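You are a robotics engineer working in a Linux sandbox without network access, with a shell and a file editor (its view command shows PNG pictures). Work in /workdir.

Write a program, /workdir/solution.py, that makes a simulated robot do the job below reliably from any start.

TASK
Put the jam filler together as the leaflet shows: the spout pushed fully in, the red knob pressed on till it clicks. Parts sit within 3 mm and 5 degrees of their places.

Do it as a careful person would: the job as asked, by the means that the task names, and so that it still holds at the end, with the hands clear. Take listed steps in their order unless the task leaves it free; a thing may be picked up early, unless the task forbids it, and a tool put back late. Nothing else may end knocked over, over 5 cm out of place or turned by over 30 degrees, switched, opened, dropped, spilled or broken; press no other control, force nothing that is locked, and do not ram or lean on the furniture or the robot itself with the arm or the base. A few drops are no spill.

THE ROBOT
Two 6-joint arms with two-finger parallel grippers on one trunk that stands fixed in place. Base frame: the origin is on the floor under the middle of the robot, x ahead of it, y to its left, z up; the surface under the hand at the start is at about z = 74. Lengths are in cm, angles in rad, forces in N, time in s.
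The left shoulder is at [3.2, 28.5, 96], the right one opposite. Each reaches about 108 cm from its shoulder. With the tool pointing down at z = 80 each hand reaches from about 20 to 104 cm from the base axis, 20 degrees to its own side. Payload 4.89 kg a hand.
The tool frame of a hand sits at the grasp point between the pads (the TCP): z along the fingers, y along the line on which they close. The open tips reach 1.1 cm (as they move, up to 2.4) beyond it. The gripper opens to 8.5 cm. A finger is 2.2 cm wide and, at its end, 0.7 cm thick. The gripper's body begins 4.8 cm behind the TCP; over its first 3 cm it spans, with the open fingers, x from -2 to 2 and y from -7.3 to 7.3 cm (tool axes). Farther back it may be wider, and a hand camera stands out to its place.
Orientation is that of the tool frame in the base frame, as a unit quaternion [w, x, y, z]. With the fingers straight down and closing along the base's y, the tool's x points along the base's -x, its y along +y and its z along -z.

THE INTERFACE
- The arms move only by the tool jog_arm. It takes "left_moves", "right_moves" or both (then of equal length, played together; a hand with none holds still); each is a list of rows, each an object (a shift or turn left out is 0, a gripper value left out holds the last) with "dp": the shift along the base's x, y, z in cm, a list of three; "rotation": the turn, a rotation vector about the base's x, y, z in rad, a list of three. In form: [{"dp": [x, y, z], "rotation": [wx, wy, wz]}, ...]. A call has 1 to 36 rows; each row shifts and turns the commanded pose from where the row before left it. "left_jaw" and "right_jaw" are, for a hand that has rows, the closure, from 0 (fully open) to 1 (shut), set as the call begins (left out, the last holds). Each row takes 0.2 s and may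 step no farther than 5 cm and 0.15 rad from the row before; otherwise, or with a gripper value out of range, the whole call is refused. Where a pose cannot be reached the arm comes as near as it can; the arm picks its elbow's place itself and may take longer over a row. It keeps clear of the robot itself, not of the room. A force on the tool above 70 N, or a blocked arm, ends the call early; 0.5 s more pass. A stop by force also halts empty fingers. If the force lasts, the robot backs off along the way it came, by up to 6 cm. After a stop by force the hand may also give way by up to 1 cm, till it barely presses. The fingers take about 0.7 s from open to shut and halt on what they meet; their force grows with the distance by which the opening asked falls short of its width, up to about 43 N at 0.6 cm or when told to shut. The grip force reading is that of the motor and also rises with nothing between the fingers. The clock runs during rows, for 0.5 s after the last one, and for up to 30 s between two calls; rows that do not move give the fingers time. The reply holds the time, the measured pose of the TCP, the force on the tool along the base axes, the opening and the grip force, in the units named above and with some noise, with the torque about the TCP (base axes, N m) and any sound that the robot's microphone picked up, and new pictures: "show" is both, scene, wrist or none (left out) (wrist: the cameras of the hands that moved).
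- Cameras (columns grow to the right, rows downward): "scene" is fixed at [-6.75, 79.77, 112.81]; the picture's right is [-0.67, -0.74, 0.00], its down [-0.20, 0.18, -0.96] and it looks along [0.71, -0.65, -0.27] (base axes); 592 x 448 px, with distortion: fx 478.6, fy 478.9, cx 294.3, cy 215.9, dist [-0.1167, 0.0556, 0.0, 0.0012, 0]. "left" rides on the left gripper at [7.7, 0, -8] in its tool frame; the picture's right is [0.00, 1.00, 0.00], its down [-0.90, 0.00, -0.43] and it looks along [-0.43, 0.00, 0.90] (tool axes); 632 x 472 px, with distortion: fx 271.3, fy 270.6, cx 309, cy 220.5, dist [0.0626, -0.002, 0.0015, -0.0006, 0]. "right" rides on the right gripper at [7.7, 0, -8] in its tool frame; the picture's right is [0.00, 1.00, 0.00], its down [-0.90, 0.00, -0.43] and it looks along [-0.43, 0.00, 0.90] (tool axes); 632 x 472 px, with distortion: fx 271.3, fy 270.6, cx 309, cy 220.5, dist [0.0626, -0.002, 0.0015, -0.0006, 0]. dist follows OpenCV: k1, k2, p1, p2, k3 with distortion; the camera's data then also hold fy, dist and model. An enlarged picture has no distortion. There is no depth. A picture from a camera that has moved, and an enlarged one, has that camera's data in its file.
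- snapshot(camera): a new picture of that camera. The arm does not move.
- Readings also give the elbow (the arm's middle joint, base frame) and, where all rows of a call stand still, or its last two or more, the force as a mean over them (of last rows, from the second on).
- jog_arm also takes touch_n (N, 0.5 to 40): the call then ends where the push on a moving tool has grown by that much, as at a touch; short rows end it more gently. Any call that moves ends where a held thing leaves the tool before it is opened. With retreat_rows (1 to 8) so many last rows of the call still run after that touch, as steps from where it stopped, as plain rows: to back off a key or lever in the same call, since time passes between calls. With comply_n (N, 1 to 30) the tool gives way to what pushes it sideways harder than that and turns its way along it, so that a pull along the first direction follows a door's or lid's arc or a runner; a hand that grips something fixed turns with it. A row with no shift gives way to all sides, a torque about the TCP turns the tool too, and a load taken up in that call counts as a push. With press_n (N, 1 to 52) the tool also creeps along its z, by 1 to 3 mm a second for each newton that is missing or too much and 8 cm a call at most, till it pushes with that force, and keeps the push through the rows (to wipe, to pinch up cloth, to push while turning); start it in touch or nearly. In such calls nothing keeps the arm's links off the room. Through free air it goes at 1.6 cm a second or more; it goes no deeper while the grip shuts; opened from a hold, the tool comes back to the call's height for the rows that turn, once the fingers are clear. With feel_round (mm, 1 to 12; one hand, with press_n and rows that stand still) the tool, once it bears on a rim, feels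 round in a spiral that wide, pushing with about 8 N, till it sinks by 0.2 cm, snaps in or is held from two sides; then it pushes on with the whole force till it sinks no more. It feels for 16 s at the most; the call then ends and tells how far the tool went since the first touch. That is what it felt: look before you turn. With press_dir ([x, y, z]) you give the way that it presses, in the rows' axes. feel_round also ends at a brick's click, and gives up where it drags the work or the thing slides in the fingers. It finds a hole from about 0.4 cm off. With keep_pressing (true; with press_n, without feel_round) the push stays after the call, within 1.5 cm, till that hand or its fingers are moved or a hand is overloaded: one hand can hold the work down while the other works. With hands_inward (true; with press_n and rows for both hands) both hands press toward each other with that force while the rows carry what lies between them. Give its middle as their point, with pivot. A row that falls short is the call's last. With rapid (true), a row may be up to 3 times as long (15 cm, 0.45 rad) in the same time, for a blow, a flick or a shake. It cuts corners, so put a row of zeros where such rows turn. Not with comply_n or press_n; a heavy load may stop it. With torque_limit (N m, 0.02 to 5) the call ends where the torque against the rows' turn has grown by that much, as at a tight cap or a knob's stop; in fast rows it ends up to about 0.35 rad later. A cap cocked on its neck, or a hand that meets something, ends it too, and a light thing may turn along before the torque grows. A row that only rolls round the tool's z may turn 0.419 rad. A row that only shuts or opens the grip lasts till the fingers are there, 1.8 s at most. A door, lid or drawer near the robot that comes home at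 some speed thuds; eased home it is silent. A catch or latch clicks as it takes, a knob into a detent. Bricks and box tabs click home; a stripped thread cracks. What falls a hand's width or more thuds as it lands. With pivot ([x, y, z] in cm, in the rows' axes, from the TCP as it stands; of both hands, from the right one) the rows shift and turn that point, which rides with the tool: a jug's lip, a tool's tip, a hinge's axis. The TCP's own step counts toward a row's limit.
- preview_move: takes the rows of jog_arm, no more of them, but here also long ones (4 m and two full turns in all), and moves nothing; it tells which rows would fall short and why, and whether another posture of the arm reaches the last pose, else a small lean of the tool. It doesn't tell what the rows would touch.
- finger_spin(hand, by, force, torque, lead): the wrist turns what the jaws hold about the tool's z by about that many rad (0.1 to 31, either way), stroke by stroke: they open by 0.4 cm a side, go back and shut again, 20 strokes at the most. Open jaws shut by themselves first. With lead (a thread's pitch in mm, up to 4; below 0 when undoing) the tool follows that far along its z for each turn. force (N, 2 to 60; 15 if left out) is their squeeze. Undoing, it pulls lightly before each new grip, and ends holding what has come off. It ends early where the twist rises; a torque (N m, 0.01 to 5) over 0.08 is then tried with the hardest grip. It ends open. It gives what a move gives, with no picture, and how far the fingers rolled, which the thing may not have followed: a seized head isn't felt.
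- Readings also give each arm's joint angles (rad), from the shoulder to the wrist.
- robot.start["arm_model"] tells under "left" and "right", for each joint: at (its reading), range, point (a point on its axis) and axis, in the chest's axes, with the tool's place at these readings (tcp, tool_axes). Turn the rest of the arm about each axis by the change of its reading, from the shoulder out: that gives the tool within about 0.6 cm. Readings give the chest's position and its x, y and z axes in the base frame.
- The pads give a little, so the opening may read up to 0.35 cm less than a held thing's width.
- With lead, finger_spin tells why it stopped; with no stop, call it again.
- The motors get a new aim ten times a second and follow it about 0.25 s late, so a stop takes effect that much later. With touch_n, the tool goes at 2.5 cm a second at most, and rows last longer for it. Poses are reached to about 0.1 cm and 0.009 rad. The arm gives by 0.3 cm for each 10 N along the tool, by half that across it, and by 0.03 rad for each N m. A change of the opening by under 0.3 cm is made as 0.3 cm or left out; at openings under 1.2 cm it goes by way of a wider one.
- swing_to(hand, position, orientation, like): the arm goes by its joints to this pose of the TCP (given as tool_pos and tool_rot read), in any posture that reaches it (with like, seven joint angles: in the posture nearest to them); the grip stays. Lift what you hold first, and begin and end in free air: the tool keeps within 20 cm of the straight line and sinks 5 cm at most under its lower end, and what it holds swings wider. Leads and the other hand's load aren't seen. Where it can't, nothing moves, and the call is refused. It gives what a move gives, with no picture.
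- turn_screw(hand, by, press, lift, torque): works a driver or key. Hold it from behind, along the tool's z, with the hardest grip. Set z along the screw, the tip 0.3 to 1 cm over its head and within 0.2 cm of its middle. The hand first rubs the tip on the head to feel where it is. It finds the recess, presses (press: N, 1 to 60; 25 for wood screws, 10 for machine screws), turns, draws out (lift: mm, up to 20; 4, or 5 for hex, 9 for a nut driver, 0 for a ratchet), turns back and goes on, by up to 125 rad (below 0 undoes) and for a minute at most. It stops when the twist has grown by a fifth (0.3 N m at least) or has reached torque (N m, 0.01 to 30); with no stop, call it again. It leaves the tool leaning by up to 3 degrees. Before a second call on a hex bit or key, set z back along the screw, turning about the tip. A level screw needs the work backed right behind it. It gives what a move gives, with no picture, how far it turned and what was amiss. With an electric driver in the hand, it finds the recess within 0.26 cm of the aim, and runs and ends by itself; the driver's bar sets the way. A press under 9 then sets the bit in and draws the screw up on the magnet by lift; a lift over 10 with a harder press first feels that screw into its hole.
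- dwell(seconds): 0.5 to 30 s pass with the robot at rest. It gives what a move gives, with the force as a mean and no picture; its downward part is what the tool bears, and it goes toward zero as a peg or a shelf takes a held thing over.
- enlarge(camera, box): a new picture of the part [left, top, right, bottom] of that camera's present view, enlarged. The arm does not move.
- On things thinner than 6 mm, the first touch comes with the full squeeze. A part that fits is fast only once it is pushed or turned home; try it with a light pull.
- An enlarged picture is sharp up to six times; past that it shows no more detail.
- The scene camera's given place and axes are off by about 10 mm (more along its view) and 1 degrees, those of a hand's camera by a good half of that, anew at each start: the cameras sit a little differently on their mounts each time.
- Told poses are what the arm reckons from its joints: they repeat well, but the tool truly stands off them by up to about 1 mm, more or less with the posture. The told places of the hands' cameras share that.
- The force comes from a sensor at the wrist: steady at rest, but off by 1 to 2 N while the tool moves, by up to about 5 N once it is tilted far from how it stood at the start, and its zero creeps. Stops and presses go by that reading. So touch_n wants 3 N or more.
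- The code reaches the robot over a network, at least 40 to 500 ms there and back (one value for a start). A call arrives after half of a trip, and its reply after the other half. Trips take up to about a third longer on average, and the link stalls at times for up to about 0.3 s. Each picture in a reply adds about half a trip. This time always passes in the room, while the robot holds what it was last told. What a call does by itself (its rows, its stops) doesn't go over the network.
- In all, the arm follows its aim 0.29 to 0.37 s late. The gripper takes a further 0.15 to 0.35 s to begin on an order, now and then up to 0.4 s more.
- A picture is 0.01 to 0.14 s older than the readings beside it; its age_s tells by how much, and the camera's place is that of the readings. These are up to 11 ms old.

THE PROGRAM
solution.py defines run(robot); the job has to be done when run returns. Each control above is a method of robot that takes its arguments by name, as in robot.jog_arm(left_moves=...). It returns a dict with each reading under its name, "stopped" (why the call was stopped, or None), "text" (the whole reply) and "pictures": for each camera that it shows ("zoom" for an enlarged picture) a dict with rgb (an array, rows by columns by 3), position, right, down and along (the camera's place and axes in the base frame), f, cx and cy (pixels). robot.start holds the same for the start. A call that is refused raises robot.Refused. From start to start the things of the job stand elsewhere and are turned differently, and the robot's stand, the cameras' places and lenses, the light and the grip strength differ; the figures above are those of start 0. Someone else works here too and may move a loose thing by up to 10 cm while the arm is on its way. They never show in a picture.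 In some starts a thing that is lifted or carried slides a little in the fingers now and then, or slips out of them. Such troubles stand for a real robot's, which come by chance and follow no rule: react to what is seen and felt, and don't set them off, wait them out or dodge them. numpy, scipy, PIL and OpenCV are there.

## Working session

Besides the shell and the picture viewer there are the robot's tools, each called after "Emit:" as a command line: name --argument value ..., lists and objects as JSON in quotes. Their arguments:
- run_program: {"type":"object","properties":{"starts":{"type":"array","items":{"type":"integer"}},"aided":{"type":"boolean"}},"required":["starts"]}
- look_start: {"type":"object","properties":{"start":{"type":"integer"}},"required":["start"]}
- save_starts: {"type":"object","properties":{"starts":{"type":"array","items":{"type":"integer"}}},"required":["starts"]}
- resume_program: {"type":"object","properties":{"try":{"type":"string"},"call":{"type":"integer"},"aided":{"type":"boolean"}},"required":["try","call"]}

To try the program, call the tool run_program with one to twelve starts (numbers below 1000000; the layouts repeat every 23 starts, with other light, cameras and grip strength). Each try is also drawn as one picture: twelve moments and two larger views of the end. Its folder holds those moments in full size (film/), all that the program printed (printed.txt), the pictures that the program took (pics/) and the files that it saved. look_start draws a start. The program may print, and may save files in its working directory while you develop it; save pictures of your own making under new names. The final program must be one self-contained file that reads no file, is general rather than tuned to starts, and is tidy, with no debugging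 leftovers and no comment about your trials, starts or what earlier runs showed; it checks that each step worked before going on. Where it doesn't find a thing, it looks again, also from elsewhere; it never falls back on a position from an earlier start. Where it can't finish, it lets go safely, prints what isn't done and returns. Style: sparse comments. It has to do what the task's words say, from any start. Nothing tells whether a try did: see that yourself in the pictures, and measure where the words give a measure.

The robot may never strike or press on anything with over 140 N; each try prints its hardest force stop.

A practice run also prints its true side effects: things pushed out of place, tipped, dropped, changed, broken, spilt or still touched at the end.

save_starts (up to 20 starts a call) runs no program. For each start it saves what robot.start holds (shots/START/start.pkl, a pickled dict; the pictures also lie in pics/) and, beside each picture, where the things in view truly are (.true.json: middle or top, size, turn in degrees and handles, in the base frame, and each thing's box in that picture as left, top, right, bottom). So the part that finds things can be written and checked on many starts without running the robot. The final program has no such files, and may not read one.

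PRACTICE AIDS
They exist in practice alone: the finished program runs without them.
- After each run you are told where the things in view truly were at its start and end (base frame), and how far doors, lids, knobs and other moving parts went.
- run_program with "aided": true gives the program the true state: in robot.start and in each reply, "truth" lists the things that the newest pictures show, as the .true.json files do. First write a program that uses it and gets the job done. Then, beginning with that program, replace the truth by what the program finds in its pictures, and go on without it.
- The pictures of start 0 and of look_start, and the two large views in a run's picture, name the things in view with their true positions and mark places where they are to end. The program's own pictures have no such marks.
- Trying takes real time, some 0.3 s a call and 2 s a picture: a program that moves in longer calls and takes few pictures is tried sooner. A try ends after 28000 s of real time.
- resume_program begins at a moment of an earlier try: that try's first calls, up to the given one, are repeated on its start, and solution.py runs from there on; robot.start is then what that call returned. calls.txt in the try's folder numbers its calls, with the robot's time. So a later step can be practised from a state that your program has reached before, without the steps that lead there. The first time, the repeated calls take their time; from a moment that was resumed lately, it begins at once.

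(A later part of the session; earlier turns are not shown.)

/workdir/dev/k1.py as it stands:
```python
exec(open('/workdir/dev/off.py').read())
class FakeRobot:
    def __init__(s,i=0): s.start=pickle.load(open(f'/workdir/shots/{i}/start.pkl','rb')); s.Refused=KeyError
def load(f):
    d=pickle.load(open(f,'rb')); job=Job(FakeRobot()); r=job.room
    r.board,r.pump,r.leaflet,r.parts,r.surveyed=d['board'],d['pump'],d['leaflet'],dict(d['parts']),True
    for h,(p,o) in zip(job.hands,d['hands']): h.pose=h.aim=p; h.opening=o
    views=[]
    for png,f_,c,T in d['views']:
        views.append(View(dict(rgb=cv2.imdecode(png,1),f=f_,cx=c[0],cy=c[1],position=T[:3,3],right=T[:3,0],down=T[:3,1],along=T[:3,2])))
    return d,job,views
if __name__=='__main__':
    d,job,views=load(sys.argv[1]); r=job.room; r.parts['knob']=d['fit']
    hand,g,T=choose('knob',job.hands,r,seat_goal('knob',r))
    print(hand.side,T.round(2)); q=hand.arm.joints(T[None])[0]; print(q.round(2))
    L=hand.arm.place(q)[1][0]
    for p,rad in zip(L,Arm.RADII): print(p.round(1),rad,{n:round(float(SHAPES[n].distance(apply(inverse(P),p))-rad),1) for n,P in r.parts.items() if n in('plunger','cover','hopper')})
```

```bash
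cd /workdir; cat dev/p6_find.py dev/p7_plan.py
```

```text
# ---------------------------------------------------------------- finding things

# The least scores at which a fit counts as the part: in a wide view, and close up.
LIKELY = {"ball": 0.35, "plunger": 0.25, "spout": 0.15, "cover": 0.35, "knob": 0.35, "hopper": 0.3, "spring": 0.15}
SURE = {"ball": 0.42, "plunger": 0.4, "spout": 0.34, "cover": 0.45, "knob": 0.35, "hopper": 0.32, "spring": 0.15}


def middle(name, T):
    return apply(T, SHAPES[name].centre)


def channels(view):
    return np.moveaxis(cv2.GaussianBlur(view.rgb.astype(np.float32), (0, 0), 1.0), 2, 0)


def redness(view):
    r, g, b = channels(view)
    return (r - np.maximum(g, b)) / (r + 25)


def best_of(fits):
    return max(fits, key=lambda fit: fit.score, default=None)


def find_by_plate(shape, views):
    """A shape that has the pump's red plate in it."""
    seeds = []
    for view in views:
        mask = cv2.morphologyEx((redness(view) > 0.36).astype(np.uint8), cv2.MORPH_OPEN, np.ones((3, 3)))
        for contour in cv2.findContours(mask, cv2.RETR_EXTERNAL, cv2.CHAIN_APPROX_SIMPLE)[0]:
            (x, y), sides, yaw = cv2.minAreaRect(view.on_level(contour[:, 0], SURFACE + 2.7)[:, :2].astype(np.float32))
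            seeds.append((np.abs(np.subtract(sides, 14.5)).sum(), x, y, (yaw + 45) % 90 - 45))
    poses = [frame((x, y, SURFACE + 1.2), turn(Z, yaw)) @ frame(1.5 * X)
             for miss, x, y, yaw in sorted(seeds)[:4] if miss < 12]
    return best_of(Fit(shape, T, views, freedom((1.5, 1.5, 0.5), 0, 4), points=700) for T in poses)


def find_leaflet(views, board):
    seeds = (board @ frame((x, 51, -1.2), turn(Z, yaw)) for x in (-7, -3, 1) for yaw in (-4, 4))
    return best_of(Fit(LEAFLET, T, views, freedom((2, 1.5, 0), 0, 4), points=600) for T in seeds)


def calibrate(shots, pump):
    """The pump's pose and how each hand's camera sits on its mount, from (hand, view) pairs."""
    hands, mark = list({hand: 0 for hand, _ in shots}), vec(0, 0, 6.5)

    def misses(x):
        T, mounts = nudged(pump, np.r_[x[:3], 0, 0, x[3]], pump[:3, 3]), x[4:].reshape(-1, 6)
        found = [(mounts / np.repeat((0.45, 0.008), 3)).ravel()]
        for hand, view, seen in sightings:
            m = mounts[hands.index(hand)]
            expected = inverse(view.told @ frame(m[:3], rotation(m[3:]))) @ T
            miss, ray = apply(expected, mark) - apply(seen, mark), unit(apply(seen, mark))
            found += [(miss - 0.85 * (miss @ ray) * ray) / 0.03, difference(expected, seen)[3:] / 0.006]
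        return np.concatenate(found)

    for reach in (0.8, 0.25):
        sightings = []
        for hand, view in shots:
            view.remount(hand.camera.mount)
            fit = Fit(BARREL, pump, [view], freedom(reach, 0, 2))
            fit = Fit(BARREL, fit.T, [view], freedom(0.15, 1, 1), points=500)
            if fit.score > 0.25:
                sightings.append((hand, view, inverse(view.T) @ fit.T))
        if len(hands) < 2 or min(sum(hand is seer for seer, _, _ in sightings) for hand in hands) < 4:
            raise Trouble("too few clear views of the pump")
        x = least_squares(misses, np.zeros(4 + 6 * len(hands)), loss="soft_l1", f_scale=2).x
        pump = nudged(pump, np.r_[x[:3], 0, 0, x[3]], pump[:3, 3])
        for hand, m in zip(hands, x[4:].reshape(-1, 6)):
            hand.camera.mount = frame(m[:3], rotation(m[3:]))
    return pump


def tint(name, view, scale):
    """How well each pixel has the part's colour, the spring's fine lines or the piston's ring, from 0 to 1."""
    def shaped(image, how, radius):
        disc = cv2.getStructuringElement(cv2.MORPH_ELLIPSE, (2 * int(scale * radius) + 3,) * 2)
        return cv2.morphologyEx(image, how, disc)

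    if name == "spring":
        smooth = cv2.GaussianBlur(view.rgb, (0, 0), 0.6)
        ripple = (shaped(smooth, cv2.MORPH_CLOSE, 0.25) - shaped(smooth, cv2.MORPH_OPEN, 0.25)).max(2)
        return np.clip((ripple - 1.5 * np.median(ripple)) / 25, 0, 1)
    r, g, b = channels(view)
    high, low = np.maximum(np.maximum(r, g), b), np.minimum(np.minimum(r, g), b)
    white = np.clip((0.36 - (high - low) / (high + 1)) / 0.1, 0, 1) * np.clip(low / 50 - 1, 0, 1)
    if name == "ball":
        return np.clip(((b - r) / (b + 15) - 0.15) / 0.15, 0, 1)
    if name == "knob":
        return np.clip((redness(view) - 0.25) / 0.15, 0, 1)
    if name == "spout":
        return np.clip(((g - b) / (g + 10) - 0.42) / 0.12, 0, 1)
    if name == "plunger":
        ring = np.clip(shaped(redness(view), cv2.MORPH_TOPHAT, 0.4) / 0.04 - 0.8, 0, 1)
        return shaped(ring * shaped(white, cv2.MORPH_CLOSE, 0.4), cv2.MORPH_DILATE, 0.7)
    return white if name == "cover" else np.ones_like(r)


def resting(name, tilt, yaw):
    """The pose of a part that lies on the plane z = 0 with its middle over the origin."""
    shape, R = SHAPES[name], turn(Z, yaw) @ turn(Y, tilt)
    r, h = shape.outline.T
    height = (r * np.sin(np.radians(tilt)) - (h - shape.centre[2]) * R[2, 2]).max()
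    return frame(Z * height - R @ shape.centre, R)


def footings(room, name, step, near=None, within=0.0):
    """A grid of places on the table, the board, the pump's plate and its own holder where a part might rest."""
    spots = np.stack(np.meshgrid(np.arange(-22, 22, step), np.arange(-44, 40, step), 0), -1).reshape(-1, 3)
    spots = apply(room.board, spots)
    if near is not None:
        spots = spots[length((spots - near)[:, :2]) < within]
    off_board = BOARD.shapes[0][0].distance(apply(inverse(room.board), spots) - 0.1 * Z)
    off_plate = PLATE.distance(apply(inverse(room.pump), spots) + Z)
    overhang = 0.45 * SHAPES[name].half[0]
    levels = [spots[off_board > 0] - 1.2 * Z, spots[(off_board < overhang) & (off_plate > 0)],
              spots[off_plate < overhang] + 1.5 * Z]
    if name in HOLDERS:
        levels.append(spots[length(spots - apply(room.board @ HOLDERS[name], MARKS[name])) < 4] + 1.1 * Z)
    return np.vstack(levels)


def match(shape, T, spots, view, field):
    """How well the picture's edges run as the shape's would, in every direction, for T shifted to each spot."""
    middle = spots.mean(0)
    eye, step = apply(inverse(shifted(T, middle)), view.eye), getattr(shape, "spacing", shape.radius) / 5
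    points, tangents = shape.edges(eye, step)
    keep = ~hidden(shape, points, eye)
    points, tangents = apply(T, points[keep]), tangents[keep] @ T[:3, :3].T
    uv = view.project(points + middle)
    dx, dy = unit(view.project(points + middle + 0.01 * tangents) - uv).T
    way = np.column_stack([dy * dy - dx * dx, -2 * dx * dy])
    groups = np.maximum(way @ vec((1, 0, -1, 0), (0, 1, 0, -1)), 0) ** 2
    groups *= shares(uv, 1.3 * step * view.scale(middle))[:, None]
    groups /= groups.sum(0) + 0.5
    q = ((spots - view.eye) @ view.R).astype(np.float32)[:, None] + (points @ view.R).astype(np.float32)
    found = view.sample(field, q[..., :2] * (np.float32(view.f) / q[..., 2:]) + view.c.astype(np.float32))
    met = found.reshape(len(spots), -1) @ (way[:, :, None] * groups[:, None]).reshape(-1, 4).astype(np.float32)
    return met.mean(1) - 0.7 * met.std(1)


def search(name, views, room, near=None, within=0.0, count=6, enough=np.inf):
    """Fits of a part at its most promising places and resting poses, best first."""
    shape = SHAPES[name]
    step, lift = min(0.6, 0.12 * shape.radius + 0.1), Z * max(shape.half.min(), 1.3 * (name == "spring"))
    spots = footings(room, name, step, near, within)
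    spots = spots[clearance(room.obstacles(skip=(name,)), (spots + lift)[:, None]) > 0.45 * lift[2]]
    seen, colour, fields = np.zeros((len(views), len(spots)), bool), np.zeros(len(spots)), []
    for view, sees in zip(views, seen):
        view.screens = room.blinds(skip=(name,))
        sees[:] = view.sees(spots + lift)
        scale = view.scale(spots[sees].mean(0)) if sees.any() else 10
        fields.append(view.directions(0.55 * step * scale))
        patch = int(1 + (1.5 if name == "spring" else 1.2) * lift[2] * scale)
        column, row = view.project(spots[sees] + lift).astype(int).T
        colour[sees] += cv2.blur(tint(name, view, scale), (patch, patch))[row, column]
    colour /= seen.sum(0) + 0.3
    keep = colour > (0.25 if name in ("spout", "spring") else 0.35)
    spots, seen, colour = spots[keep], seen[:, keep], colour[keep]
    tiles = np.floor((spots[:, :2] - (0 if near is None else near[:2] - 7)) / 14) @ (1, 100)
    yaws = np.arange(0, 180 if name == "spring" else 360, 5 if name == "plunger" else 15 if shape.radius > 4 else 30)
    fits = []
    for tilts in (RESTS[name][:1], RESTS[name][1:]):
        poses = [resting(name, tilt, yaw) for tilt in tilts for yaw in (yaws if tilt % 180 else (0,))]
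        poses = [shifted(T, apply(T, MARKS[name]) * (-1, -1, 0)) for T in poses]
        if not poses or not len(spots) or any(fit.score > enough for fit in fits):
            break
        merit = np.zeros((len(poses), len(spots)))
        for tile, (view, sees, field) in itertools.product(np.unique(tiles), zip(views, seen, fields)):
            some = np.flatnonzero((tiles == tile) & sees)
            for T, row in zip(poses, merit) if len(some) else ():
                row[some] += match(LOOKS[name], T, spots[some], view, field)
        merit = merit * (1 + colour) / (seen.sum(0) + 0.7) + colour * (name == "spring")
        axes = np.array([T[:3, 2] for T in poses])
        for _ in range(min(count, 2 + len(poses))):
            i, j = np.unravel_index(merit.argmax(), merit.shape)
            if merit[i, j] <= 0:
                break
            close = length(spots - spots[j]) < 1 + 0.2 * shape.radius
            fits.append(refit(name, shifted(poses[i], spots[j]), views, room, 0.4, 7))
            fits[-1].rank = fits[-1].score + 2 * colour[close].max() * (name == "spring")
            merit[:, close] *= 0.8
            merit[np.ix_(axes @ axes[i] > 0.85, close)] = 0
    return sorted(fits, key=lambda fit: -fit.rank)


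def refit(name, T, views, room, shift, tilt):
    for view in views:
        view.screens = room.blinds(skip=(name,))
    leeway = freedom(shift, tilt * (name != "ball"), 35 * (name == "spring"), T[:3, 2])
    return Fit(LOOKS[name], T, views, leeway, slack=len(views) < 3)


def identify(name, T, views, room):
    """The pose near T that explains the most edges of close views."""
    fits, centre = [refit(name, T, views, room, 0.35, 6) for _ in range(2)], SHAPES[name].centre

    def strongest(count):
        return sorted(fits, key=lambda fit: (0.55 * SURE[name] - fit.score) * fit.count)[:count]

    if views and (name == "spring" or best_of(fits).score < 1.3 * SURE[name]):
        fits += search(name, views, room, middle(name, T), 2 + 1.6 * length(MARKS[name] - centre), count=12)
    if name == "plunger":
        # The rod mirrors its surroundings, so the piston leads.
        piston = best_of(Fit(PISTON, fit.T @ frame(by * Z), views, freedom(0.5, 2, 0, fit.T[:3, 2]), points=120)
                         for fit in strongest(3) for by in (-1, 0, 1))
        fits += [refit(name, piston.T @ end, views, room, 0.05, tilt)
                 for end in (np.eye(4), frame(2 * Z, turn(X, 180))) for tilt in (0.5, 2)]
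    if name == "knob":
        fits += [refit(name, along(best_of(fits).centre, vec(*axis)) @ frame(-centre), views, room, 0.15, 16)
                 for axis in itertools.product((-1, 0, 1), repeat=3) if any(axis)]
    for count in (4, 1):
        fits += [refit(name, fit.T @ spin, views, room, 0.12, 4)
                 for fit in strongest(count) for spin in SPINS[::6 if name == "spring" else 36]]
    return strongest(1)[0]


def in_bore(name, view, pump):
    """Whether a look down the pump's bore shows the ball, dark against the wall, or the spring's coils."""
    seat, view.screens = pump @ SEATS[name], [(PUMP, pump)]
    far = 0.97 * unit((seat[:3, 3] - view.eye) * (1, 1, 0))
    wall = np.array([seat[:3, 3] + turn(Z, a) @ far + h * Z
                     for a in range(-40, 41, 10) for h in np.arange(1.6, 3.2, 0.1)])

    def typical(image, points):
        points = points[view.sees(points)]
        if len(points) < 5:
            raise Trouble("there is no clear view down the bore")
        return np.median(view.sample(image.astype(np.float32), view.project(points)[None]))

    if name == "spring":
        return typical(tint(name, view, 0.6 * view.scale(wall[0])), wall) > 0.6
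    red = channels(view)[0]
    return typical(red, apply(seat, SKINS[name][SKINS[name][:, 2] > 0.4])) < 0.55 * typical(red, wall - Z)


# ---------------------------------------------------------------- choosing a grip

# Width, (height on the part, depth in the fingers) in order of liking, and leans of the tool from the axis.
GRIPS = {
    "ball": (1.6, ((0, 0.45), (0, 0.3), (0, 0.15)), (0,)),
    "spring": (2.1, ((2.3, 0.7), (2.3, 0.4), (2.3, 0.1)), (0, 10, 20, 30, 40, *range(50, 91, 5))),
    "plunger": (1.2, ((9.5, 1.3), (6.5, 1.0), (6.5, 0.4), (6.5, 0)), range(0, 151, 10)),
    "hopper": (4.12, ((0.6, 1.0), (0.6, 0.6)), range(60, 181, 10)),
    "cover": (2.6, ((2.05, 0.7), (2.1, 0.45)), range(0, 31, 10)),
    "knob": (3.6, ((1.6, 0.8), (1.6, 0.4), (1.9, 0.3)), range(0, 181, 10)),
    "spout": (2.3, ((3.4, 0.7), (3.3, 0.4)), range(40, 91, 10)),
}
SET_DOWN = {"ball": (), "spring": (0, 90), "plunger": (93,), "hopper": (0, 61), "cover": (0,), "knob": (0, 57, 90),
            "spout": (90,)}
SPINS = np.array([frame(R=turn(Z, a)) for a in range(0, 360, 10)])
FLIP = frame(3.2 * Z, turn(X, 180))


class Grip:
    """A way to hold a part, with one of its points that deep in the fingers; hold is its pose in the tool frame."""

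    def __init__(self, name, width, point, depth, lean, spare, price):
        self.name, self.width, self.spare = name, width, spare
        R = turn(Y, 180 - lean)
        self.hold = frame(Z * (fingertip(width) - depth) - R @ point, R)
        self.price = price + abs(lean) / 70 + 0.6 * (2 - spare)

    def fits(self):
        """Whether the fingers can come in round the part and close on it."""
        for opening, back in [(0.5, 0)] + [(self.spare, back) for back in (0, 1, 2, 4)]:
            _, points, radii = gripper(round(self.width + opening, 1))
            if (SHAPES[self.name].distance(apply(inverse(self.hold), points - back * Z)) - radii).min() < -0.05:
                return False
        return True


@functools.lru_cache(None)
def grips(name):
    width, places, leans = GRIPS[name]
    found = [Grip(name, width, height * Z, depth, sign * lean, spare, 0.4 * k)
             for k, (height, depth) in enumerate(places) for lean in leans for sign in (1, -1)[:1 + (lean > 0)]
             for spare in (2, 1)]
    if name == "hopper":
        found += [Grip(name, 0.4, vec(0, side, 8), 2 - abs(lean) / 65, lean, spare, 0)
                  for lean in range(-50, 51, 10) for side in (4.93, -4.93) for spare in (2, 1.2)]
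    return sorted((grip for grip in found if grip.fits()), key=lambda grip: grip.price)


def equivalents(name, T):
    """The poses in which a part looks the same as at T."""
    if name == "ball":
        return np.array([frame(T[:3, 3]) @ spin @ frame(R=turn(Y, lean)) for lean in (0, 15, -15, 30, -30)
                         for spin in SPINS])
    return np.vstack([along(end[:3, 3], end[:3, 2]) @ SPINS for end in [T] + [T @ FLIP] * (name == "spring")])


def rate(hand, name, T, width, spare, way):
    """A price for each tool pose, to be passed along way with the part and along the fingers without."""
    q, ok = hand.arm.joints(T)
    gap = np.where(ok, 3.0, -1.0)
    poses = [(shifted(T, share * way), width) for share in (0, 0.25, 0.6, 1)]
    poses += [(shifted(T, -back * T[:, :3, 2]), width + spare) for back in spare * RUN_UP * vec(0, 0.25, 0.6, 1)]
    strain = Arm.strain(q)
    for some, opening in poses:
        live = np.flatnonzero(gap > 0.07)
        if len(live):
            gap[live] = np.minimum(gap[live], hand.gaps(some[live], opening, (name,), alone=True))
            strain[live] = np.maximum(strain[live], Arm.strain(hand.arm.joints(some[live])[0]))
    price = strain + np.maximum(0.6 - gap, 0) + 0.8 * (1 + T[:, 2, 2]) + 0.05 * np.abs(q[:, 5])
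    return np.where(gap > 0.07, price, np.inf)


class Goal:
    """Poses for a part, each with a price, and the straight way by which it leaves them."""

    def __init__(self, poses, prices, way):
        self.poses, self.prices, self.way = np.array(poses), np.array(prices), way

    def ranked(self, hand, name, hold, width, spare=RELEASE_SPARE):
        """The tool poses and their prices, cheapest first."""
        T = self.poses @ inverse(frame(hold[:3, 3], bases(hold[:3, 2], np.cross(Y, hold[:3, 2]))))
        price = rate(hand, name, T, width, spare, self.way) + self.prices
        return T[price.argsort()], np.sort(price)

    def approach(self, hand):
        """Carry the load to where its straight way begins; gives the tool pose at the way's end."""
        poses, prices = self.ranked(hand, hand.load, hand.hold, hand.width)
        for T in poses[prices < np.inf][:12:2]:
            legs = hand.route(shifted(T, self.way), 300)
            if legs:
                hand.travel(shifted(T, self.way), legs)
                return T
        raise Trouble(f"no clear way for the {hand.load}")


def seat_goal(name, room):
    seat = room.pump @ SEATS[name]
    options = [(T, 0.3 * k) for k, lift in enumerate(RELEASES[name])
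               for T in equivalents(name, seat @ frame(lift * Z)) if T[:3, 2] @ seat[:3, 2] > 0]
    return Goal(*zip(*options), seat[:3, 2] * (ENTRIES[name][0] + 2.5 - RELEASES[name][0]))


def rest_goal(name, room):
    """The part's holder, and poses just over roomy places on the board; best those that face up or the robot."""
    options = [(T, 0.0) for T in equivalents(name, room.board @ HOLDERS[name])] if name in HOLDERS else []
    grid = Block((-13, -22, 0), (4, 22, 0)).grid(2.0)
    spots, edge = apply(room.board, grid), ((12.5, 26) - np.abs(grid[:, :2] + (4.5, 0))).min(1)
    others = [(Body(*BOARD.shapes[1:]), room.board)]
    others += [(shape, T) for shape, T in room.obstacles(skip=(name,)) if shape not in (BOARD, SURROUNDS)]
    for tilt, yaw in itertools.product(SET_DOWN[name], range(0, 360, 20)):
        T = resting(name, tilt, yaw)
        free = clearance(others, apply(T, SKINS[name][::3]) + spots[:, None], enough=5.0)
        free = np.minimum(free, edge - 0.5 * SHAPES[name].radius) + 0.3 * RNG.random(len(free))
        for _ in range(3):
            if free.max() > 1.3:
                price = angle(T[:3, 2], vec(-0.4, 0, 1)) / 25 + (5 - free.max()) / 4
                options += [(shifted(T, spots[free.argmax()] + 0.25 * Z) @ spin, price) for spin in SPINS[::18]]
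            free[length(spots - spots[free.argmax()]) < 7] = 0
    if not options:
        raise Trouble(f"no room to set the {name} down")
    return Goal(*zip(*options), 4 * Z)


def choose(name, hands, room, goal):
    """The best hand, grip and tool pose for taking a part to a goal, or None."""
    poses, lift = equivalents(name, room.parts[name]), room.way_out(name, room.parts[name])
    source, best, cheapest = Goal(poses, np.zeros(len(poses)), lift), None, np.inf
    for grip in grips(name):
        if grip.price + goal.prices.min() + 0.2 > cheapest:
            break
        for hand in hands:
            T, prices = source.ranked(hand, name, grip.hold, grip.width, grip.spare)
            if prices[0] + grip.price < cheapest:
                price = prices[0] + grip.price + goal.ranked(hand, name, grip.hold, grip.width)[1][0]
                if price < cheapest:
                    best, cheapest = (hand, grip, T[0]), price
    return best
```

```bash
cd /workdir; cat dev/p2_view.py dev/p3_things.py; cat /tmp/c2.py; cat dev/xdbg.py
```

```text
# ---------------------------------------------------------------- pictures and edge fitting

def in_sight(points, eye, blinds, depth=0.025):
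    seen = np.ones(len(points), bool)
    for shape, T in blinds:
        into = inverse(T)
        seen[seen] = ~hidden(shape, apply(into, points[seen]), apply(into, eye), depth)
    return seen


class View:
    """An enlarged picture, its camera and the things that may block its sight."""

    def __init__(self, picture, mount=np.eye(4), blinds=()):
        self.rgb = np.ascontiguousarray(picture["rgb"])
        self.f, self.c = picture["f"], vec(picture["cx"], picture["cy"])
        self.told = self.camera(picture)
        self.size = vec(*self.rgb.shape[1::-1])
        self.blinds, self.screens = list(blinds), []
        self.slack = (0.08, 0.08, 0.25)
        self.remount(mount)
        smooth = cv2.GaussianBlur(self.rgb.astype(np.float32), (0, 0), 0.9)
        gx, gy = (cv2.Scharr(smooth, -1, *d, scale=1 / 32) for d in ((1, 0), (0, 1)))
        self.tensor = np.dstack([(a * b).sum(2) for a, b in ((gx, gx), (gx, gy), (gy, gy))])
        self.grain = max(1.0, np.sqrt(np.percentile(self.tensor[..., 0] + self.tensor[..., 2], 40)))

    @staticmethod
    def camera(picture):
        axes = np.column_stack([picture["right"], picture["down"], picture["along"]])
        return frame(picture["position"], rotation(rotvec(axes)))

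    def remount(self, mount):
        self.T = self.told @ mount
        self.eye, self.R = self.T[:3, 3], self.T[:3, :3]

    def slide(self, d):
        self.T, self.slack = shifted(self.T, d), (0.03, 0.03, 0.25)
        self.eye, self.blinds = self.T[:3, 3], [(shape, shifted(T, d)) for shape, T in self.blinds]

    def project(self, points):
        q = (points - self.eye) @ self.R
        return q[..., :2] / np.maximum(q[..., 2:], 1e-3) * self.f + self.c

    def ray(self, pixels):
        q = (np.asarray(pixels, float) - self.c) / self.f
        return unit(np.concatenate([q, np.ones_like(q[..., :1])], -1) @ self.R.T)

    def on_level(self, pixels, z):
        ray = self.ray(pixels)
        return self.eye + ray * (z - self.eye[2]) / np.minimum(ray[..., 2:], -1e-3)

    def scale(self, point):
        """Pixels per cm at a point."""
        return self.f / max((point - self.eye) @ self.R[:, 2], 1.0)

    def sees(self, points, margin=3):
        uv = self.project(points)
        ok = ((uv > margin) & (uv < self.size - margin - 1)).all(1)
        ok[ok] = in_sight(points[ok], self.eye, self.blinds + self.screens)
        return ok

    def outline(self, shape, T, step):
        """The visible edge points of a shape, their pixels, and their normals in the picture."""
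        eye = apply(inverse(T), self.eye)
        points, tangents = shape.edges(eye, step)
        keep = ~hidden(shape, points, eye)
        points, tangents = apply(T, points[keep]), tangents[keep] @ T[:3, :3].T
        keep = self.sees(points) & (np.abs((unit(points - self.eye) * tangents).sum(1)) < 0.97)
        points, tangents = points[keep], tangents[keep]
        uv = self.project(points)
        return points, uv, unit(self.project(points + 0.01 * tangents) - uv)[:, ::-1] * (1, -1)

    def sample(self, image, uv):
        return cv2.remap(image, uv.astype(np.float32), None, cv2.INTER_LINEAR)

    def busy(self):
        """How clearly each pixel lies on an edge, from 0 to 1."""
        excess = np.maximum(np.sqrt(self.tensor[..., 0] + self.tensor[..., 2]) / self.grain - 1.8, 0)
        return excess / (excess + 2)

    def directions(self, blur):
        """The edges' normals as double-angle vectors, blurred."""
        xx, xy, yy = np.moveaxis(self.tensor, 2, 0)
        field = np.dstack([xx - yy, 2 * xy]) * (self.busy / (xx + yy + 1e-6))[..., None]
        return cv2.GaussianBlur(field, (0, 0), blur) * np.hypot(blur, 2)

    def crossings(self, uv, normals, reach):
        """Strength and exact offset of the picture's edges along each normal, for each pixel."""
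        offsets = np.arange(-reach - 1, reach + 2)
        J = self.sample(self.tensor, uv[:, None] + offsets[:, None] * normals[:, None])
        nx, ny = normals[:, :1], normals[:, 1:]
        energy = np.maximum(J[..., 0] * nx * nx + 2 * J[..., 1] * nx * ny + J[..., 2] * ny * ny, 0)
        aligned = np.clip((energy / (J[..., 0] + J[..., 2] + 1e-6) - 0.72) / 0.18, 0, 1)[:, 1:-1]
        m = np.sqrt(energy) / self.grain
        a, b, c = m[:, :-2], m[:, 1:-1], m[:, 2:]
        excess = np.maximum(b - 1.2, 0)
        strength = ((b >= a) & (b > c)) * aligned * excess / (excess + 1.0)
        return strength, offsets[1:-1] + np.clip(0.5 * (a - c) / np.minimum(a - 2 * b + c, -1e-6), -0.5, 0.5)

    def slopes(self, points, normals, centre):
        """Pixels that each point moves along its normal for a shift, and a turn about centre."""
        q = (points - self.eye) @ self.R
        n = normals * self.f / q[:, 2:]
        g = np.column_stack([n, -(n * q[:, :2]).sum(1) / q[:, 2]]) @ self.R.T
        return np.hstack([g, np.cross(points - centre, g)])


class Camera:
    """A camera on a carrier; mount is how it truly sits, as against what the robot tells."""

    def __init__(self, robot, name, carrier):
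        picture = robot.start["pictures"][name]
        self.robot, self.name = robot, name
        self.lens, self.mount = inverse(carrier) @ View.camera(picture), np.eye(4)
        self.focal, self.middle = picture["f"], vec(picture["cx"], picture["cy"])
        self.size = vec(*picture["rgb"].shape[1::-1])

    def picture(self, carrier, blinds, point=None, radius=None):
        """An enlarged picture round a point, or the whole view."""
        half, centre = self.size / 2, self.size / 2
        if point is not None:
            q = apply(inverse(carrier @ self.lens @ self.mount), point)
            q[2] = max(q[2], 3.0)
            half = self.size * np.clip(self.focal * radius * length(q) / q[2] ** 2 / self.size[1], 1 / 12, 0.5)
            centre = np.clip(self.middle + self.focal * q[:2] / q[2], half, self.size - half)
        box = [int(round(v)) for v in (*(centre - half), *(centre + half))]
        return View(self.robot.enlarge(camera=self.name, box=box)["pictures"]["zoom"], self.mount, blinds)


def widen(strength, sigma):
    out = strength.copy()
    for k in range(1, min(int(2.3 * sigma) + 1, strength.shape[1])):
        w = np.exp(-0.5 * (k / sigma) ** 2)
        np.maximum(out[:, k:], w * strength[:, :-k], out=out[:, k:])
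        np.maximum(out[:, :-k], w * strength[:, k:], out=out[:, :-k])
    return out


def shares(uv, cell):
    """Weights by which edges that fall together in the picture count only once."""
    return 1 / np.maximum(1 - ((uv[:, None] - uv) ** 2).sum(2) / cell ** 2, 0).sum(1)


class Fit:
    """The pose near T at which a shape's edges best meet those of the views.

    The columns of freedom are the shifts and turns (about the shape's centre) that may be
    expected. With slack, each view may also be off a little on its own. The score is the
    share of the edges that are met, beyond chance.
    """

    def __init__(self, shape, T, views, freedom, points=260, slack=False):
        self.shape, self.T, self.views = shape, T, views
        self.step = getattr(shape, "spacing", shape.radius) * 26 / points
        owners = np.repeat(np.arange(len(views) * slack), 3)
        self.freedom = np.hstack([freedom, np.zeros((6, len(owners)))])
        owners = np.r_[np.full(freedom.shape[1], -1), owners]
        self.moved, self.slips = np.zeros(len(owners)), np.zeros((len(views), 3, len(owners)))
        for i, view in enumerate(views if slack else ()):
            self.slips[i][:, owners == i] = along(view.eye, self.centre - view.eye)[:3, :3] * view.slack
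        for scale in (1.0, 0.3):
            self.search(np.where(owners < 0, scale, 0.4), range(len(views)))
        for i in range(len(views) * slack):
            self.search(1.5 * (owners == i), [i])
        for sigma in (1.6, 1.0):
            self.polish(sigma)

    @property
    def centre(self):
        return apply(self.T, self.shape.centre)

    def move(self, d):
        self.T = nudged(self.T, self.freedom @ d, self.centre)
        self.moved += d

    def measure(self, scales, which):
        """How each visible edge point moves with the pose, and which edges of the pictures lie across it."""
        traces, slopes = [], []
        for view, slip in ((self.views[i], self.slips[i]) for i in which):
            points, uv, normals = view.outline(self.shape, shifted(self.T, slip @ self.moved), self.step)
            if len(points) >= 8:
                J = view.slopes(points, normals, self.centre)
                slopes.append(J @ self.freedom + J[:, :3] @ slip)
                traces.append((view, uv, normals))
        if not traces:
            return None
        J = np.vstack(slopes)
        spread = length(J * scales)
        reach = int(np.clip(2.5 * spread.max(), 9, 90))
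        strength, offset = zip(*(view.crossings(uv, normals, reach) for view, uv, normals in traces))
        weights = [shares(uv, 1.3 * self.step * view.scale(self.centre)) for view, uv, _ in traces]
        return J, np.vstack(strength), np.vstack(offset), spread.mean(), weights

    def search(self, scales, which):
        data = self.measure(scales, which)
        if data is None:
            return
        J, strength, _, spread, weights = data
        J, weights = J.astype(np.float32), np.concatenate(weights, dtype=np.float32)
        rows, width = np.arange(len(J)) * strength.shape[1], strength.shape[1]
        cloud = RNG.normal(size=(700, J.shape[1])) * scales
        cloud[0] = 0
        for stage in range(6):
            sigma = max(1.1, 0.22 * spread * 0.62 ** stage)
            table = widen(strength, sigma)
            table -= 0.7 * cv2.blur(table, (2 * int(4 * sigma) + 1, 1))
            table[:, [0, -1]] = 0
            index = np.clip((cloud.astype(np.float32) @ J.T + width / 2).astype(np.int32), 0, width - 1)
            merit = table.ravel()[index + rows] @ weights / weights.sum() - 0.002 * ((cloud + self.moved) ** 2).sum(1)
            best = cloud[np.argsort(-merit)[:30]]
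            stir = (best[RNG.integers(30, size=320)] - best[RNG.integers(30, size=320)]) * 0.45
            stir += RNG.normal(size=stir.shape) * 0.12 * scales * 0.62 ** stage
            cloud = np.vstack([best, best[RNG.integers(30, size=320) ** 2 // 30] + stir])
        self.move(best[0])

    def polish(self, sigma):
        data = self.measure(0, range(len(self.views)))
        if data is None:
            self.score, self.scores, self.count = 0.0, [], 0
            return
        J, strength, offset, _, weights = data
        d = np.zeros(len(self.moved))
        for _ in range(8):
            miss = offset - (J @ d)[:, None]
            pull = strength * np.exp(-0.5 * (miss / sigma) ** 2)
            pick = np.arange(len(J)), pull.argmax(1)
            w = pull[pick]
            H = J.T @ (J * w[:, None]) + np.eye(len(d))
            d += np.linalg.solve(H, J.T @ (w * miss[pick]) - self.moved - d)
        self.move(d)
        chance = widen(strength, sigma).mean(1)
        met = (w - chance) / (1 - chance)
        self.score, self.count = np.average(met, weights=np.concatenate(weights)), len(met)
        parts = np.split(met, np.cumsum([len(some) for some in weights])[:-1])
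        self.scores = [np.average(part, weights=some) for part, some in zip(parts, weights)]


def freedom(shift, tilt=0.0, spin=0.0, axis=Z):
    """Expected shifts (cm, along the base axes), tilt of an axis and spin about it (degrees)."""
    B = np.zeros((6, 6))
    B[:3, :3] = np.diag(np.broadcast_to(shift, 3))
    B[3:, 3:] = along((0, 0, 0), axis)[:3, :3] * np.radians([tilt, tilt, spin])
    return B[:, B.any(0)]


# ---------------------------------------------------------------- the things of the job

def cylinder(radius, low, high):
    return Lathe([(0, low), (radius, low), (radius, high), (0, high)])


# Parts have z along their axis, from the end that is fitted first; the ball has its middle at 0.
SHAPES = {
    "ball": Lathe([(0.8 * np.sin(a) * (a < 3.1), -0.8 * np.cos(a)) for a in np.linspace(0, np.pi, 19)]),
    "spring": Lathe([(0.85, 0), (1.05, 0), (1.05, 3.2), (0.85, 3.2)]),
    "plunger": Lathe([(0, 0), (0.9, 0), (1.03, 0.15), (1.03, 2), (0.6, 2), (0.6, 11.4), (0.4, 11.4),
                      (0.4, 12.48), (0.28, 12.6), (0, 12.6)]),
    "hopper": Lathe([(1.65, 0), (2.06, 0), (2.06, 1.8), (5.12, 5.5), (5.12, 8), (4.84, 8), (4.84, 5.5),
                     (1.65, 1.75)]),
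    "cover": Lathe([(0.65, 0), (4.6, 0), (4.6, 0.7), (5.3, 0.7), (5.3, 1), (1.3, 1), (1.3, 2.7), (1.2, 2.8),
                    (0.65, 2.8)]),
    "knob": Lathe([(0.55, 0), (1.09, 0), (1.52, 0.6), (1.8, 1.12), (1.8, 2.1), (1.6, 2.53), (0.82, 3.1),
                   (0, 3.1), (0, 1.3), (0.42, 1.3), (0.42, 0.13)], crease=44),
    "spout": Lathe([(0, 0), (0.45, 0), (0.6, 0.17), (0.6, 1.8), (1.05, 1.8), (1.15, 1.9), (1.15, 3.9),
                    (1.05, 4), (0.42, 4), (0.42, 7.9), (0.3, 8.4), (0, 8.4)]),
}
O_RING = cylinder(1.04, 0.83, 1.16)
PISTON = Body(Lathe([(0, 0), (0.9, 0), (1.03, 0.15), (1.03, 2), (0, 2)]), O_RING)
LOOKS = {**SHAPES, "spring": Coil(0.925, 0.083, 3.2, 7, 0.85), "plunger": Body(SHAPES["plunger"], O_RING)}
RESTS = {"ball": (0,), "spring": (0, 90), "plunger": (93, 0), "hopper": (0, 61, 38, 180), "cover": (0, 160),
         "knob": (0, 137, 90, 180), "spout": (90, 75, 100)}
# Where each part shows its colour: the plunger at its piston, the spout at its brass collar.
MARKS = {**{name: shape.centre for name, shape in SHAPES.items()}, "plunger": 1.0 * Z, "spout": 2.9 * Z}
SKINS = {name: shape.surface(0.25 + shape.radius / 8) for name, shape in SHAPES.items()}

# The pump's and the board's frames lie on the board's top, on the pump's axis; the port faces -x.
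PORT = along((0, 0, 4.7), -X)
BARREL = Body(
    Lathe([(0, 1.5), (2.9, 1.5), (2.9, 1.88), (2.6, 2.2), (2.6, 6.8), (2.4, 7), (1.6, 7), (1.6, 8.45),
           (1.45, 8.6), (1.25, 8.6), (1.1, 8.45), (1.1, 3.6), (0, 3.6)]),
    (Lathe([(0, 2), (1.2, 2), (1.2, 4.67), (0.8, 4.67), (0.62, 4.48), (0.62, 2.7), (0, 2.7)]), PORT))
PLATE = Block((-8.5, -7.5, 0.3), (5.5, 7.5, 1.45), 0.4)
PUMP = Body(*BARREL.shapes, PLATE)
BOARD = Body(
    Block((-17, -26, -1.2), (8, 26, 0), 1.0),
    (cylinder(1.5, 0, 1.3), frame((1, -18, 0))),
    (cylinder(0.75, 0, 1.3), frame((-11.5, 20, 0))),
    (cylinder(0.9, 0, 1.2), frame((-12, 13, 0))),
    (Lathe([(1.2, 0), (1.9, 0), (1.9, 2.2), (1.2, 2.2)]), frame((3, 12, 0))),
    Block((-14.75, 3.95, 0), (-12.25, 4.85, 2.15)),
    Block((-14.7, -1.45, 0), (-12.3, -0.55, 2.15)))
HOLDERS = {"ball": frame((-12, 13, 1.8)), "plunger": frame((3, 12, 0)), "spout": along((-13.5, 5.3, 2), -Y)}
SEATS = {"ball": frame(3.6 * Z), "spring": frame(3.6 * Z), "plunger": frame(6.8 * Z), "hopper": frame(7 * Z),
         "cover": frame(14.3 * Z), "knob": frame(18.2 * Z), "spout": PORT @ frame(2.9 * Z)}
# Measured back from each seat: where a part meets what is already there, and where it may be let go.
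ENTRIES = {"ball": (6.2,), "spring": (5,), "plunger": (1.8,), "hopper": (12.4, 1.6), "cover": (5.1,), "knob": (1.2,),
           "spout": (1.8,)}
RELEASES = {"ball": (5.7, 6.0, 6.3), "spring": (3.8, 4.1, 4.4), "plunger": (0,), "hopper": (0, 0.4, 0.8), "cover": (0,),
            "knob": (0.15,), "spout": (0,)}
STAND = Body(*PUMP.shapes, *BOARD.shapes)
SURFACE = 74.0
TABLE = Block((-21, -44, -40), (90, 110, -1.2))
TRAYS = Block((18.3, -47, -2), (60, 4.5, 3.4))
SURROUNDS = Body(TABLE, TRAYS, Block((23, 4.5, -2), (60, 110, 7)), Block((-150, -80, -80), (90, -54.5, 150)))
UNSEEN = Block((-21, -44, 0), (22, 40, 13))
LEAFLET = Body((Block((0, -21, 0), (0.3, 21, 30.4)), frame((-9.65, 0, 0.3), turn(Y, 30.5))),
               Block((-9.65, -21, 0), (9.65, 21, 0.3)))
LEAFLET_SOLID = Body(*LEAFLET.shapes, Block((-3, -16, 0), (9.6, 16, 11)), Block((1, -16, 11), (6.5, 16, 20)))


def clearance(obstacles, points, radii=0.0, enough=3.0):
    """The least gap between the obstacles and each row of spheres, up to enough."""
    flat = points.reshape(-1, 3)
    radii = np.broadcast_to(radii, points.shape[:-1]).ravel()
    gap = np.full(len(flat), enough)
    low, high = flat - radii[:, None] - enough, flat + radii[:, None] + enough
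    for body, T in obstacles:
        for shape, place in getattr(body, "shapes", [(body, np.eye(4))]):
            place = T @ place
            centre, half = apply(place, shape.centre), np.abs(place[:3, :3]) @ shape.half
            near = np.flatnonzero(low[:, 2] < centre[2] + half[2])
            near = near[((low[near] < centre + half) & (high[near] > centre - half)).all(1)]
            if len(near):
                gap[near] = np.minimum(gap[near], shape.distance(apply(inverse(place), flat[near])) - radii[near])
    return gap.reshape(points.shape[:-1]).min(-1)


class Room:
    """Where everything was last seen."""

    def __init__(self):
        self.board = self.pump = self.leaflet = None
        self.parts = {}
        self.surveyed = False

    def obstacles(self, skip=()):
        known = [(SURROUNDS, self.board), (BOARD, self.board), (PUMP, self.pump), (LEAFLET_SOLID, self.leaflet)]
        if not self.surveyed:
            known.append((UNSEEN, self.board))
        known += [(SHAPES[name], T) for name, T in self.parts.items() if name not in skip]
        return [(shape, T) for shape, T in known if T is not None]

    def blinds(self, skip=()):
        known = [(BOARD, self.board), (PUMP, self.pump), (LEAFLET, self.leaflet)]
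        known += [(SHAPES[name], T) for name, T in self.parts.items() if name not in skip and name != "spring"]
        return [(shape, T) for shape, T in known if T is not None and not (shape is PUMP and "pump" in skip)]

    def way_out(self, name, T):
        """The straight move that frees a part from where it is."""
        seat = self.pump @ SEATS[name]
        off = inverse(seat) @ T
        if length(off[:2, 3]) < 1.5 and -1 < off[2, 3] < 14 and off[2, 2] > 0.9:
            return seat[:3, 2] * max(ENTRIES[name][0] + 1.5 - off[2, 3], 2)
        lifts = np.outer((1.5, 2.5, 3.5, 5), Z)
        return lifts[clearance(self.obstacles((name,)), apply(T, SKINS[name]) + lifts[:, None], enough=1.0).argmax()]
exec(open('/workdir/dev/k1.py').read().split("if __name__")[0])
out,AX=pickle.load(open('/tmp/c1.pkl','rb'))
job=Job(FakeRobot()); lens=job.right.camera.lens
ims=[]
for s,lab,f in sorted(out,key=lambda x:x[1]):
    if int(os.path.basename(f)[:3])<160: continue
    p=loadpic(f); tool=View.camera(p)@inverse(lens)
    v=View(p,blinds=[(gripper(o)[0],tool) for o in (1.6,3.8,5.3)])
    r=Room(); r.board=r.pump=frame(AX[s%23]); r.parts={n:r.pump@SEATS[n] for n in ('plunger','hopper')}
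    body=Body(*BARREL.shapes,(SHAPES['hopper'],SEATS['hopper']))
    across=np.vstack([along(v.eye,apply(r.pump,8*Z)-v.eye)[:3,:2],np.zeros((3,2))])
    fit=Fit(body,r.pump,[v],.6*across,points=450); v.slide((r.pump-fit.T)[:3,3])
    fit=best_of(refit('cover',r.pump@SEATS['cover'],[v],r,*l) for l in ((.12,1.5),(.3,3),(.8,6)))
    a=np.radians(np.arange(0,360,3)); pts=np.vstack([np.column_stack([k*np.cos(a),k*np.sin(a),1+0*a]) for k in np.arange(1.6,5.0,.1)])
    P=apply(fit.T,pts); ok=v.sees(P); ok[ok]=in_sight(P[ok],v.eye,[(SHAPES['cover'],fit.T)])
    uv=v.project(P[ok])[None]; b=v.sample(v.busy.astype(np.float32),uv)[0]; g=v.sample(channels(v)[1],uv)[0]
    rel=v.sample(np.sqrt(v.tensor[...,0]+v.tensor[...,2]),uv)[0]/np.median(g)*v.scale(P[0])
    print(s,lab,os.path.basename(f)[:3],'score %.2f'%fit.score,'busy %.3f'%b.mean(),'>.5 %.3f'%(b>.5).mean(),'g',np.percentile(g,[10,50,90]).round(),'rel %.2f'%rel.mean(),'>1 %.3f'%(rel>1).mean(),'white %.2f'%v.sample(tint('cover',v,20).astype(np.float32),uv).mean())


import time as _time, pickle as _pickle
_NAMES={'ball':'valve ball','spring':'return spring','plunger':'plunger','hopper':'jam hopper','cover':'hopper cover','knob':'palm knob','spout':'filling spout'}
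_S=dict(truth={},n=0,t0=_time.time(),log=[],fits=[],job=None,t=0)
np.set_printoptions(suppress=True,linewidth=200,precision=2)
def _r(x,n=2): return np.round(np.array(x,float),n).tolist()
_print=print
def _say(*a):
    with open('dbg.txt','a') as f: _print(f"[{_S['n']} {_S['t']:.0f}s]",*a,file=f)
def print(*a): _print(*a); _say('!!',*a)
def _err(name,T):
    t=_S['truth'].get(_NAMES[name])
    if not t: return ''
    return f"err{_r(middle(name,T)-t['centre'])} tilt {angle(T[:3,2],Z):.0f}/{t['tilt']}"
class _Tap:
    def __init__(s,r): s.r=r; s.start=r.start; s.Refused=r.Refused
    def __getattr__(s,k):
        def f(**a):
            out=getattr(s.r,k)(**a); _S['n']+=1; _S['t']=out.get('time_s',_S['t'])
            for t in out.get('truth') or []: _S['truth'][t['name']]=t
            h=[l for l in out['text'].splitlines() if l.startswith(('heard','the ','hardest'))]
            if k=='jog_arm':
                sd='left' if 'left_moves' in a else 'right'
                if out['stopped'] or h: _say('   jog',sd,'F',out[sd+'_ft_force'],'open',out[sd+'_opening'],(out['stopped'] or '').replace('the force on the tool changed by as much as was asked','touch').split(';')[0][:110],h)
            return out
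        return f
_Fit=Fit
class Fit(_Fit):
    def __init__(s,*a,**k): _Fit.__init__(s,*a,**k); _S['fits'].append(s)
def _overlay(tag,views,items):
    ims=[]
    for v in views:
        im=v.rgb.copy(); keep=v.screens
        for (sh,T),col in zip(items,((0,255,0),(255,0,255),(0,255,255))):
            v.screens=[x for x in keep if x[0] is not sh and sh is not BARREL]
            for a in v.outline(sh,T,7/v.scale(T[:3,3]))[1]: cv2.circle(im,(int(a[0]*16),int(a[1]*16)),12,col,-1,cv2.LINE_AA,4)
        v.screens=keep
        ims.append(cv2.resize(im,(632,472)))
    cv2.imwrite(f"o{_S['n']:03d}_{tag}.jpg",np.hstack(ims)[...,::-1])
def _wrap(cls,name,after,before=None):
    f=getattr(cls,name)
    def g(*a,**k):
        if before: before(*a,**k)
        n=len(_S['fits']); out=f(*a,**k); after(out,_S['fits'][n:],*a,**k); return out
    setattr(cls,name,g)
def _best(fits,name): return best_of(f for f in fits if f.shape is LOOKS[name])
def _insp(out,fits,job,name,T):
    f=min(fits,key=lambda fit:(0.55 * SURE[name] - fit.score) * fit.count); _say('inspect',name,out is not None,_r(f.scores),_r(f.centre-job.room.board[:3,3],1),_r(f.T[:3,2]),_err(name,f.T),'alt',_r(max([g.score for g in fits if angle(g.T[:3,2],f.T[:3,2])>30],default=0)))
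    if f.views: _overlay('inspect_'+name,f.views,[(LOOKS[name],f.T)])
    if f.views and (name in('knob','spring') or out is None or f.score<.45): _dump('inspect_'+name,job,f.views,T=T,fit=f.T)
_wrap(Job,'inspect',_insp)
def _watch(out,fits,job,hand,*a):
    _S['watch']=out; _say('  watch',[(_r(f.score),f.count,_r((f.T-job.room.pump)[:3,3])) for f in fits[:2]],'other' if hand.other.facing is not None else '')
_wrap(Job,'register',_watch,lambda job,hand,views:_S.update(watch=views))
def _dump(tag,job,views,**k):
    r=job.room; _pickle.dump(dict(views=[(cv2.imencode('.png',v.rgb)[1],v.f,v.c,v.T) for v in views],hands=[(h.pose,h.opening) for h in job.hands],board=r.board,pump=r.pump,leaflet=r.leaflet,parts=r.parts,truth=_S['truth'],**k),open(f"d{_S['n']:03d}_{tag}.pkl",'wb'))
def _stock(out,fits,job,views,wanted=None):
    _say('stock',{n:(_r(middle(n,T)-job.room.board[:3,3],1),round(angle(T[:3,2],Z))) for n,T in job.room.parts.items() if n not in job.done})
    _say('  likely',{n:_r(max([f.score for f in fits if f.shape is LOOKS[n] and length(f.centre-middle(n,T))<.01],default=0)) for n,T in job.room.parts.items() if n not in job.done})
    for v in views: v.screens=[]
    _overlay('stock',views,[(Body(*[(SHAPES[n],T) for n,T in job.room.parts.items()]),np.eye(4)),(STAND,job.room.pump)])
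_wrap(Job,'take_stock',_stock)
def _scene(out,fits,job):
    a,b=best_of(fits[:6]),best_of(fits[6:12]); _say('scene',_r([f.score for f in fits]),_r(difference(job.scene.mount,np.eye(4)),3),'pump',_r(job.room.pump[:3,3]))
    _overlay('scene',a.views,[(a.shape,a.T)])
_wrap(Job,'calibrate_scene',_scene)
def _pick0(job,hand,g,T):
    a=g.hold[:3,2]; _say(f"plan {g.name}:{hand.side} w{g.width} th{np.degrees(np.arctan2(a[0],-a[2])):.0f} sp{g.spare:.0f} p{g.price:.1f} z{_r(T[:3,2],1)}")
def _pick(out,fits,job,hand,g,T):
    f=best_of(fits); _say('picked',_r(f.score),'moved',_r(f.freedom[:3]@f.moved),'open',hand.opening,hand.reply[hand.side+'_gripper_force']); _overlay('pick_'+g.name,f.views,[(LOOKS[g.name],f.T)])
_wrap(Job,'pick',_pick,_pick0)
def _sight0(job,hand,*a): _S['hold']=hand.hold
def _sight(out,fits,job,hand,entry,closely):
    name=hand.load; f=min((f for f in fits if f.shape is LOOKS[name]),key=lambda f:np.abs(f.T-hand.pose@hand.hold).sum()); d=difference(hand.hold,_S['hold'])
    _say('aligned',name,_r(f.scores),'dhold',_r(d[:3]),_r(angle(hand.hold[:3,2],_S['hold'][:3,2]),1),_err(name,f.T),'close' if closely else 'far')
    if name in('ball','spring','plunger') and closely: _dump('align_'+name,job,f.views,T=hand.pose@_S['hold'],fit=f.T)
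    _overlay('align_'+name,f.views,[(LOOKS[name],f.T),(BARREL,job.room.pump)])
_wrap(Job,'sight_load',_sight,_sight0)
_wrap(Job,'push',lambda out,fits,job,hand,e,r:_say('pushed',out,'release',r,'at',_r((hand.pose@hand.hold-job.lead_in(hand.load,0))[:3,3]),'F',hand.reply[hand.side+'_ft_force']),lambda job,hand,e,r:_say('  ready off',_r((hand.pose@hand.hold-job.lead_in(hand.load,e+.8))[:3,3])))
def _seated(out,fits,job,name):
    f=_best(fits,name); seat=job.room.pump@SEATS[name]
    if name in('ball','spring'):
        v=_S['watch'][0]; _pickle.dump((v.rgb,v.f,v.c,v.T,job.room.pump),open(f"bore_{name}_{_S['n']}.pkl",'wb')); _overlay('seated_'+name,[v],[]); _say('seated',name,out,_err(name,seat))
    else:
        _say('seated',name,out,_r(f.scores),_r(f.centre-middle(name,seat)),_r(angle(f.T[:3,2],seat[:3,2]),1),_err(name,f.T)); _overlay('seated_'+name,f.views,[(LOOKS[name],f.T)])
_wrap(Job,'seated',_seated)
_wrap(Job,'press_knob',lambda out,fits,job:_say('pressed',job.clicked))
_wrap(Job,'set_down',lambda out,fits,job,*a:_say('set down'))
_jog=Hand.jog
def _jog2(self,poses=(),*a,**k):
    out=_jog(self,poses,*a,**k)
    if len(poses) and not out:
        e=difference(self.pose,poses[-1])
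        if length(e[:3])>.13 or length(e[3:])>.012: _say('   miss',self.side,_r(e[:3]),_r(e[3:],3),len(poses),k)
    return out
Hand.jog=_jog2
class Trouble(Trouble):
    def __init__(s,*a):
        Exception.__init__(s,*a)
        if _S['fits'] and _S['fits'][-1].views: f=_S['fits'][-1]; _overlay('trouble',f.views,[(f.shape,f.T)]); _say('  last fit',_r(f.scores))
class PumpMoved(Trouble): pass
_run=run
def run(robot):
    _run(_Tap(robot)); _say('end')
_read=Hand.read
def _read2(self,reply):
    _read(self,reply); q,ok=self.arm.joints(self.pose[None]); j=np.delete(reply[self.side+'_joint angles'],2)
    if self.side=='right' and np.abs(q[0]-j).max()>.15 or not ok[0]: _say('   joints',self.side,_r(j),_r(q[0]),ok[0])
Hand.read=_read2
```

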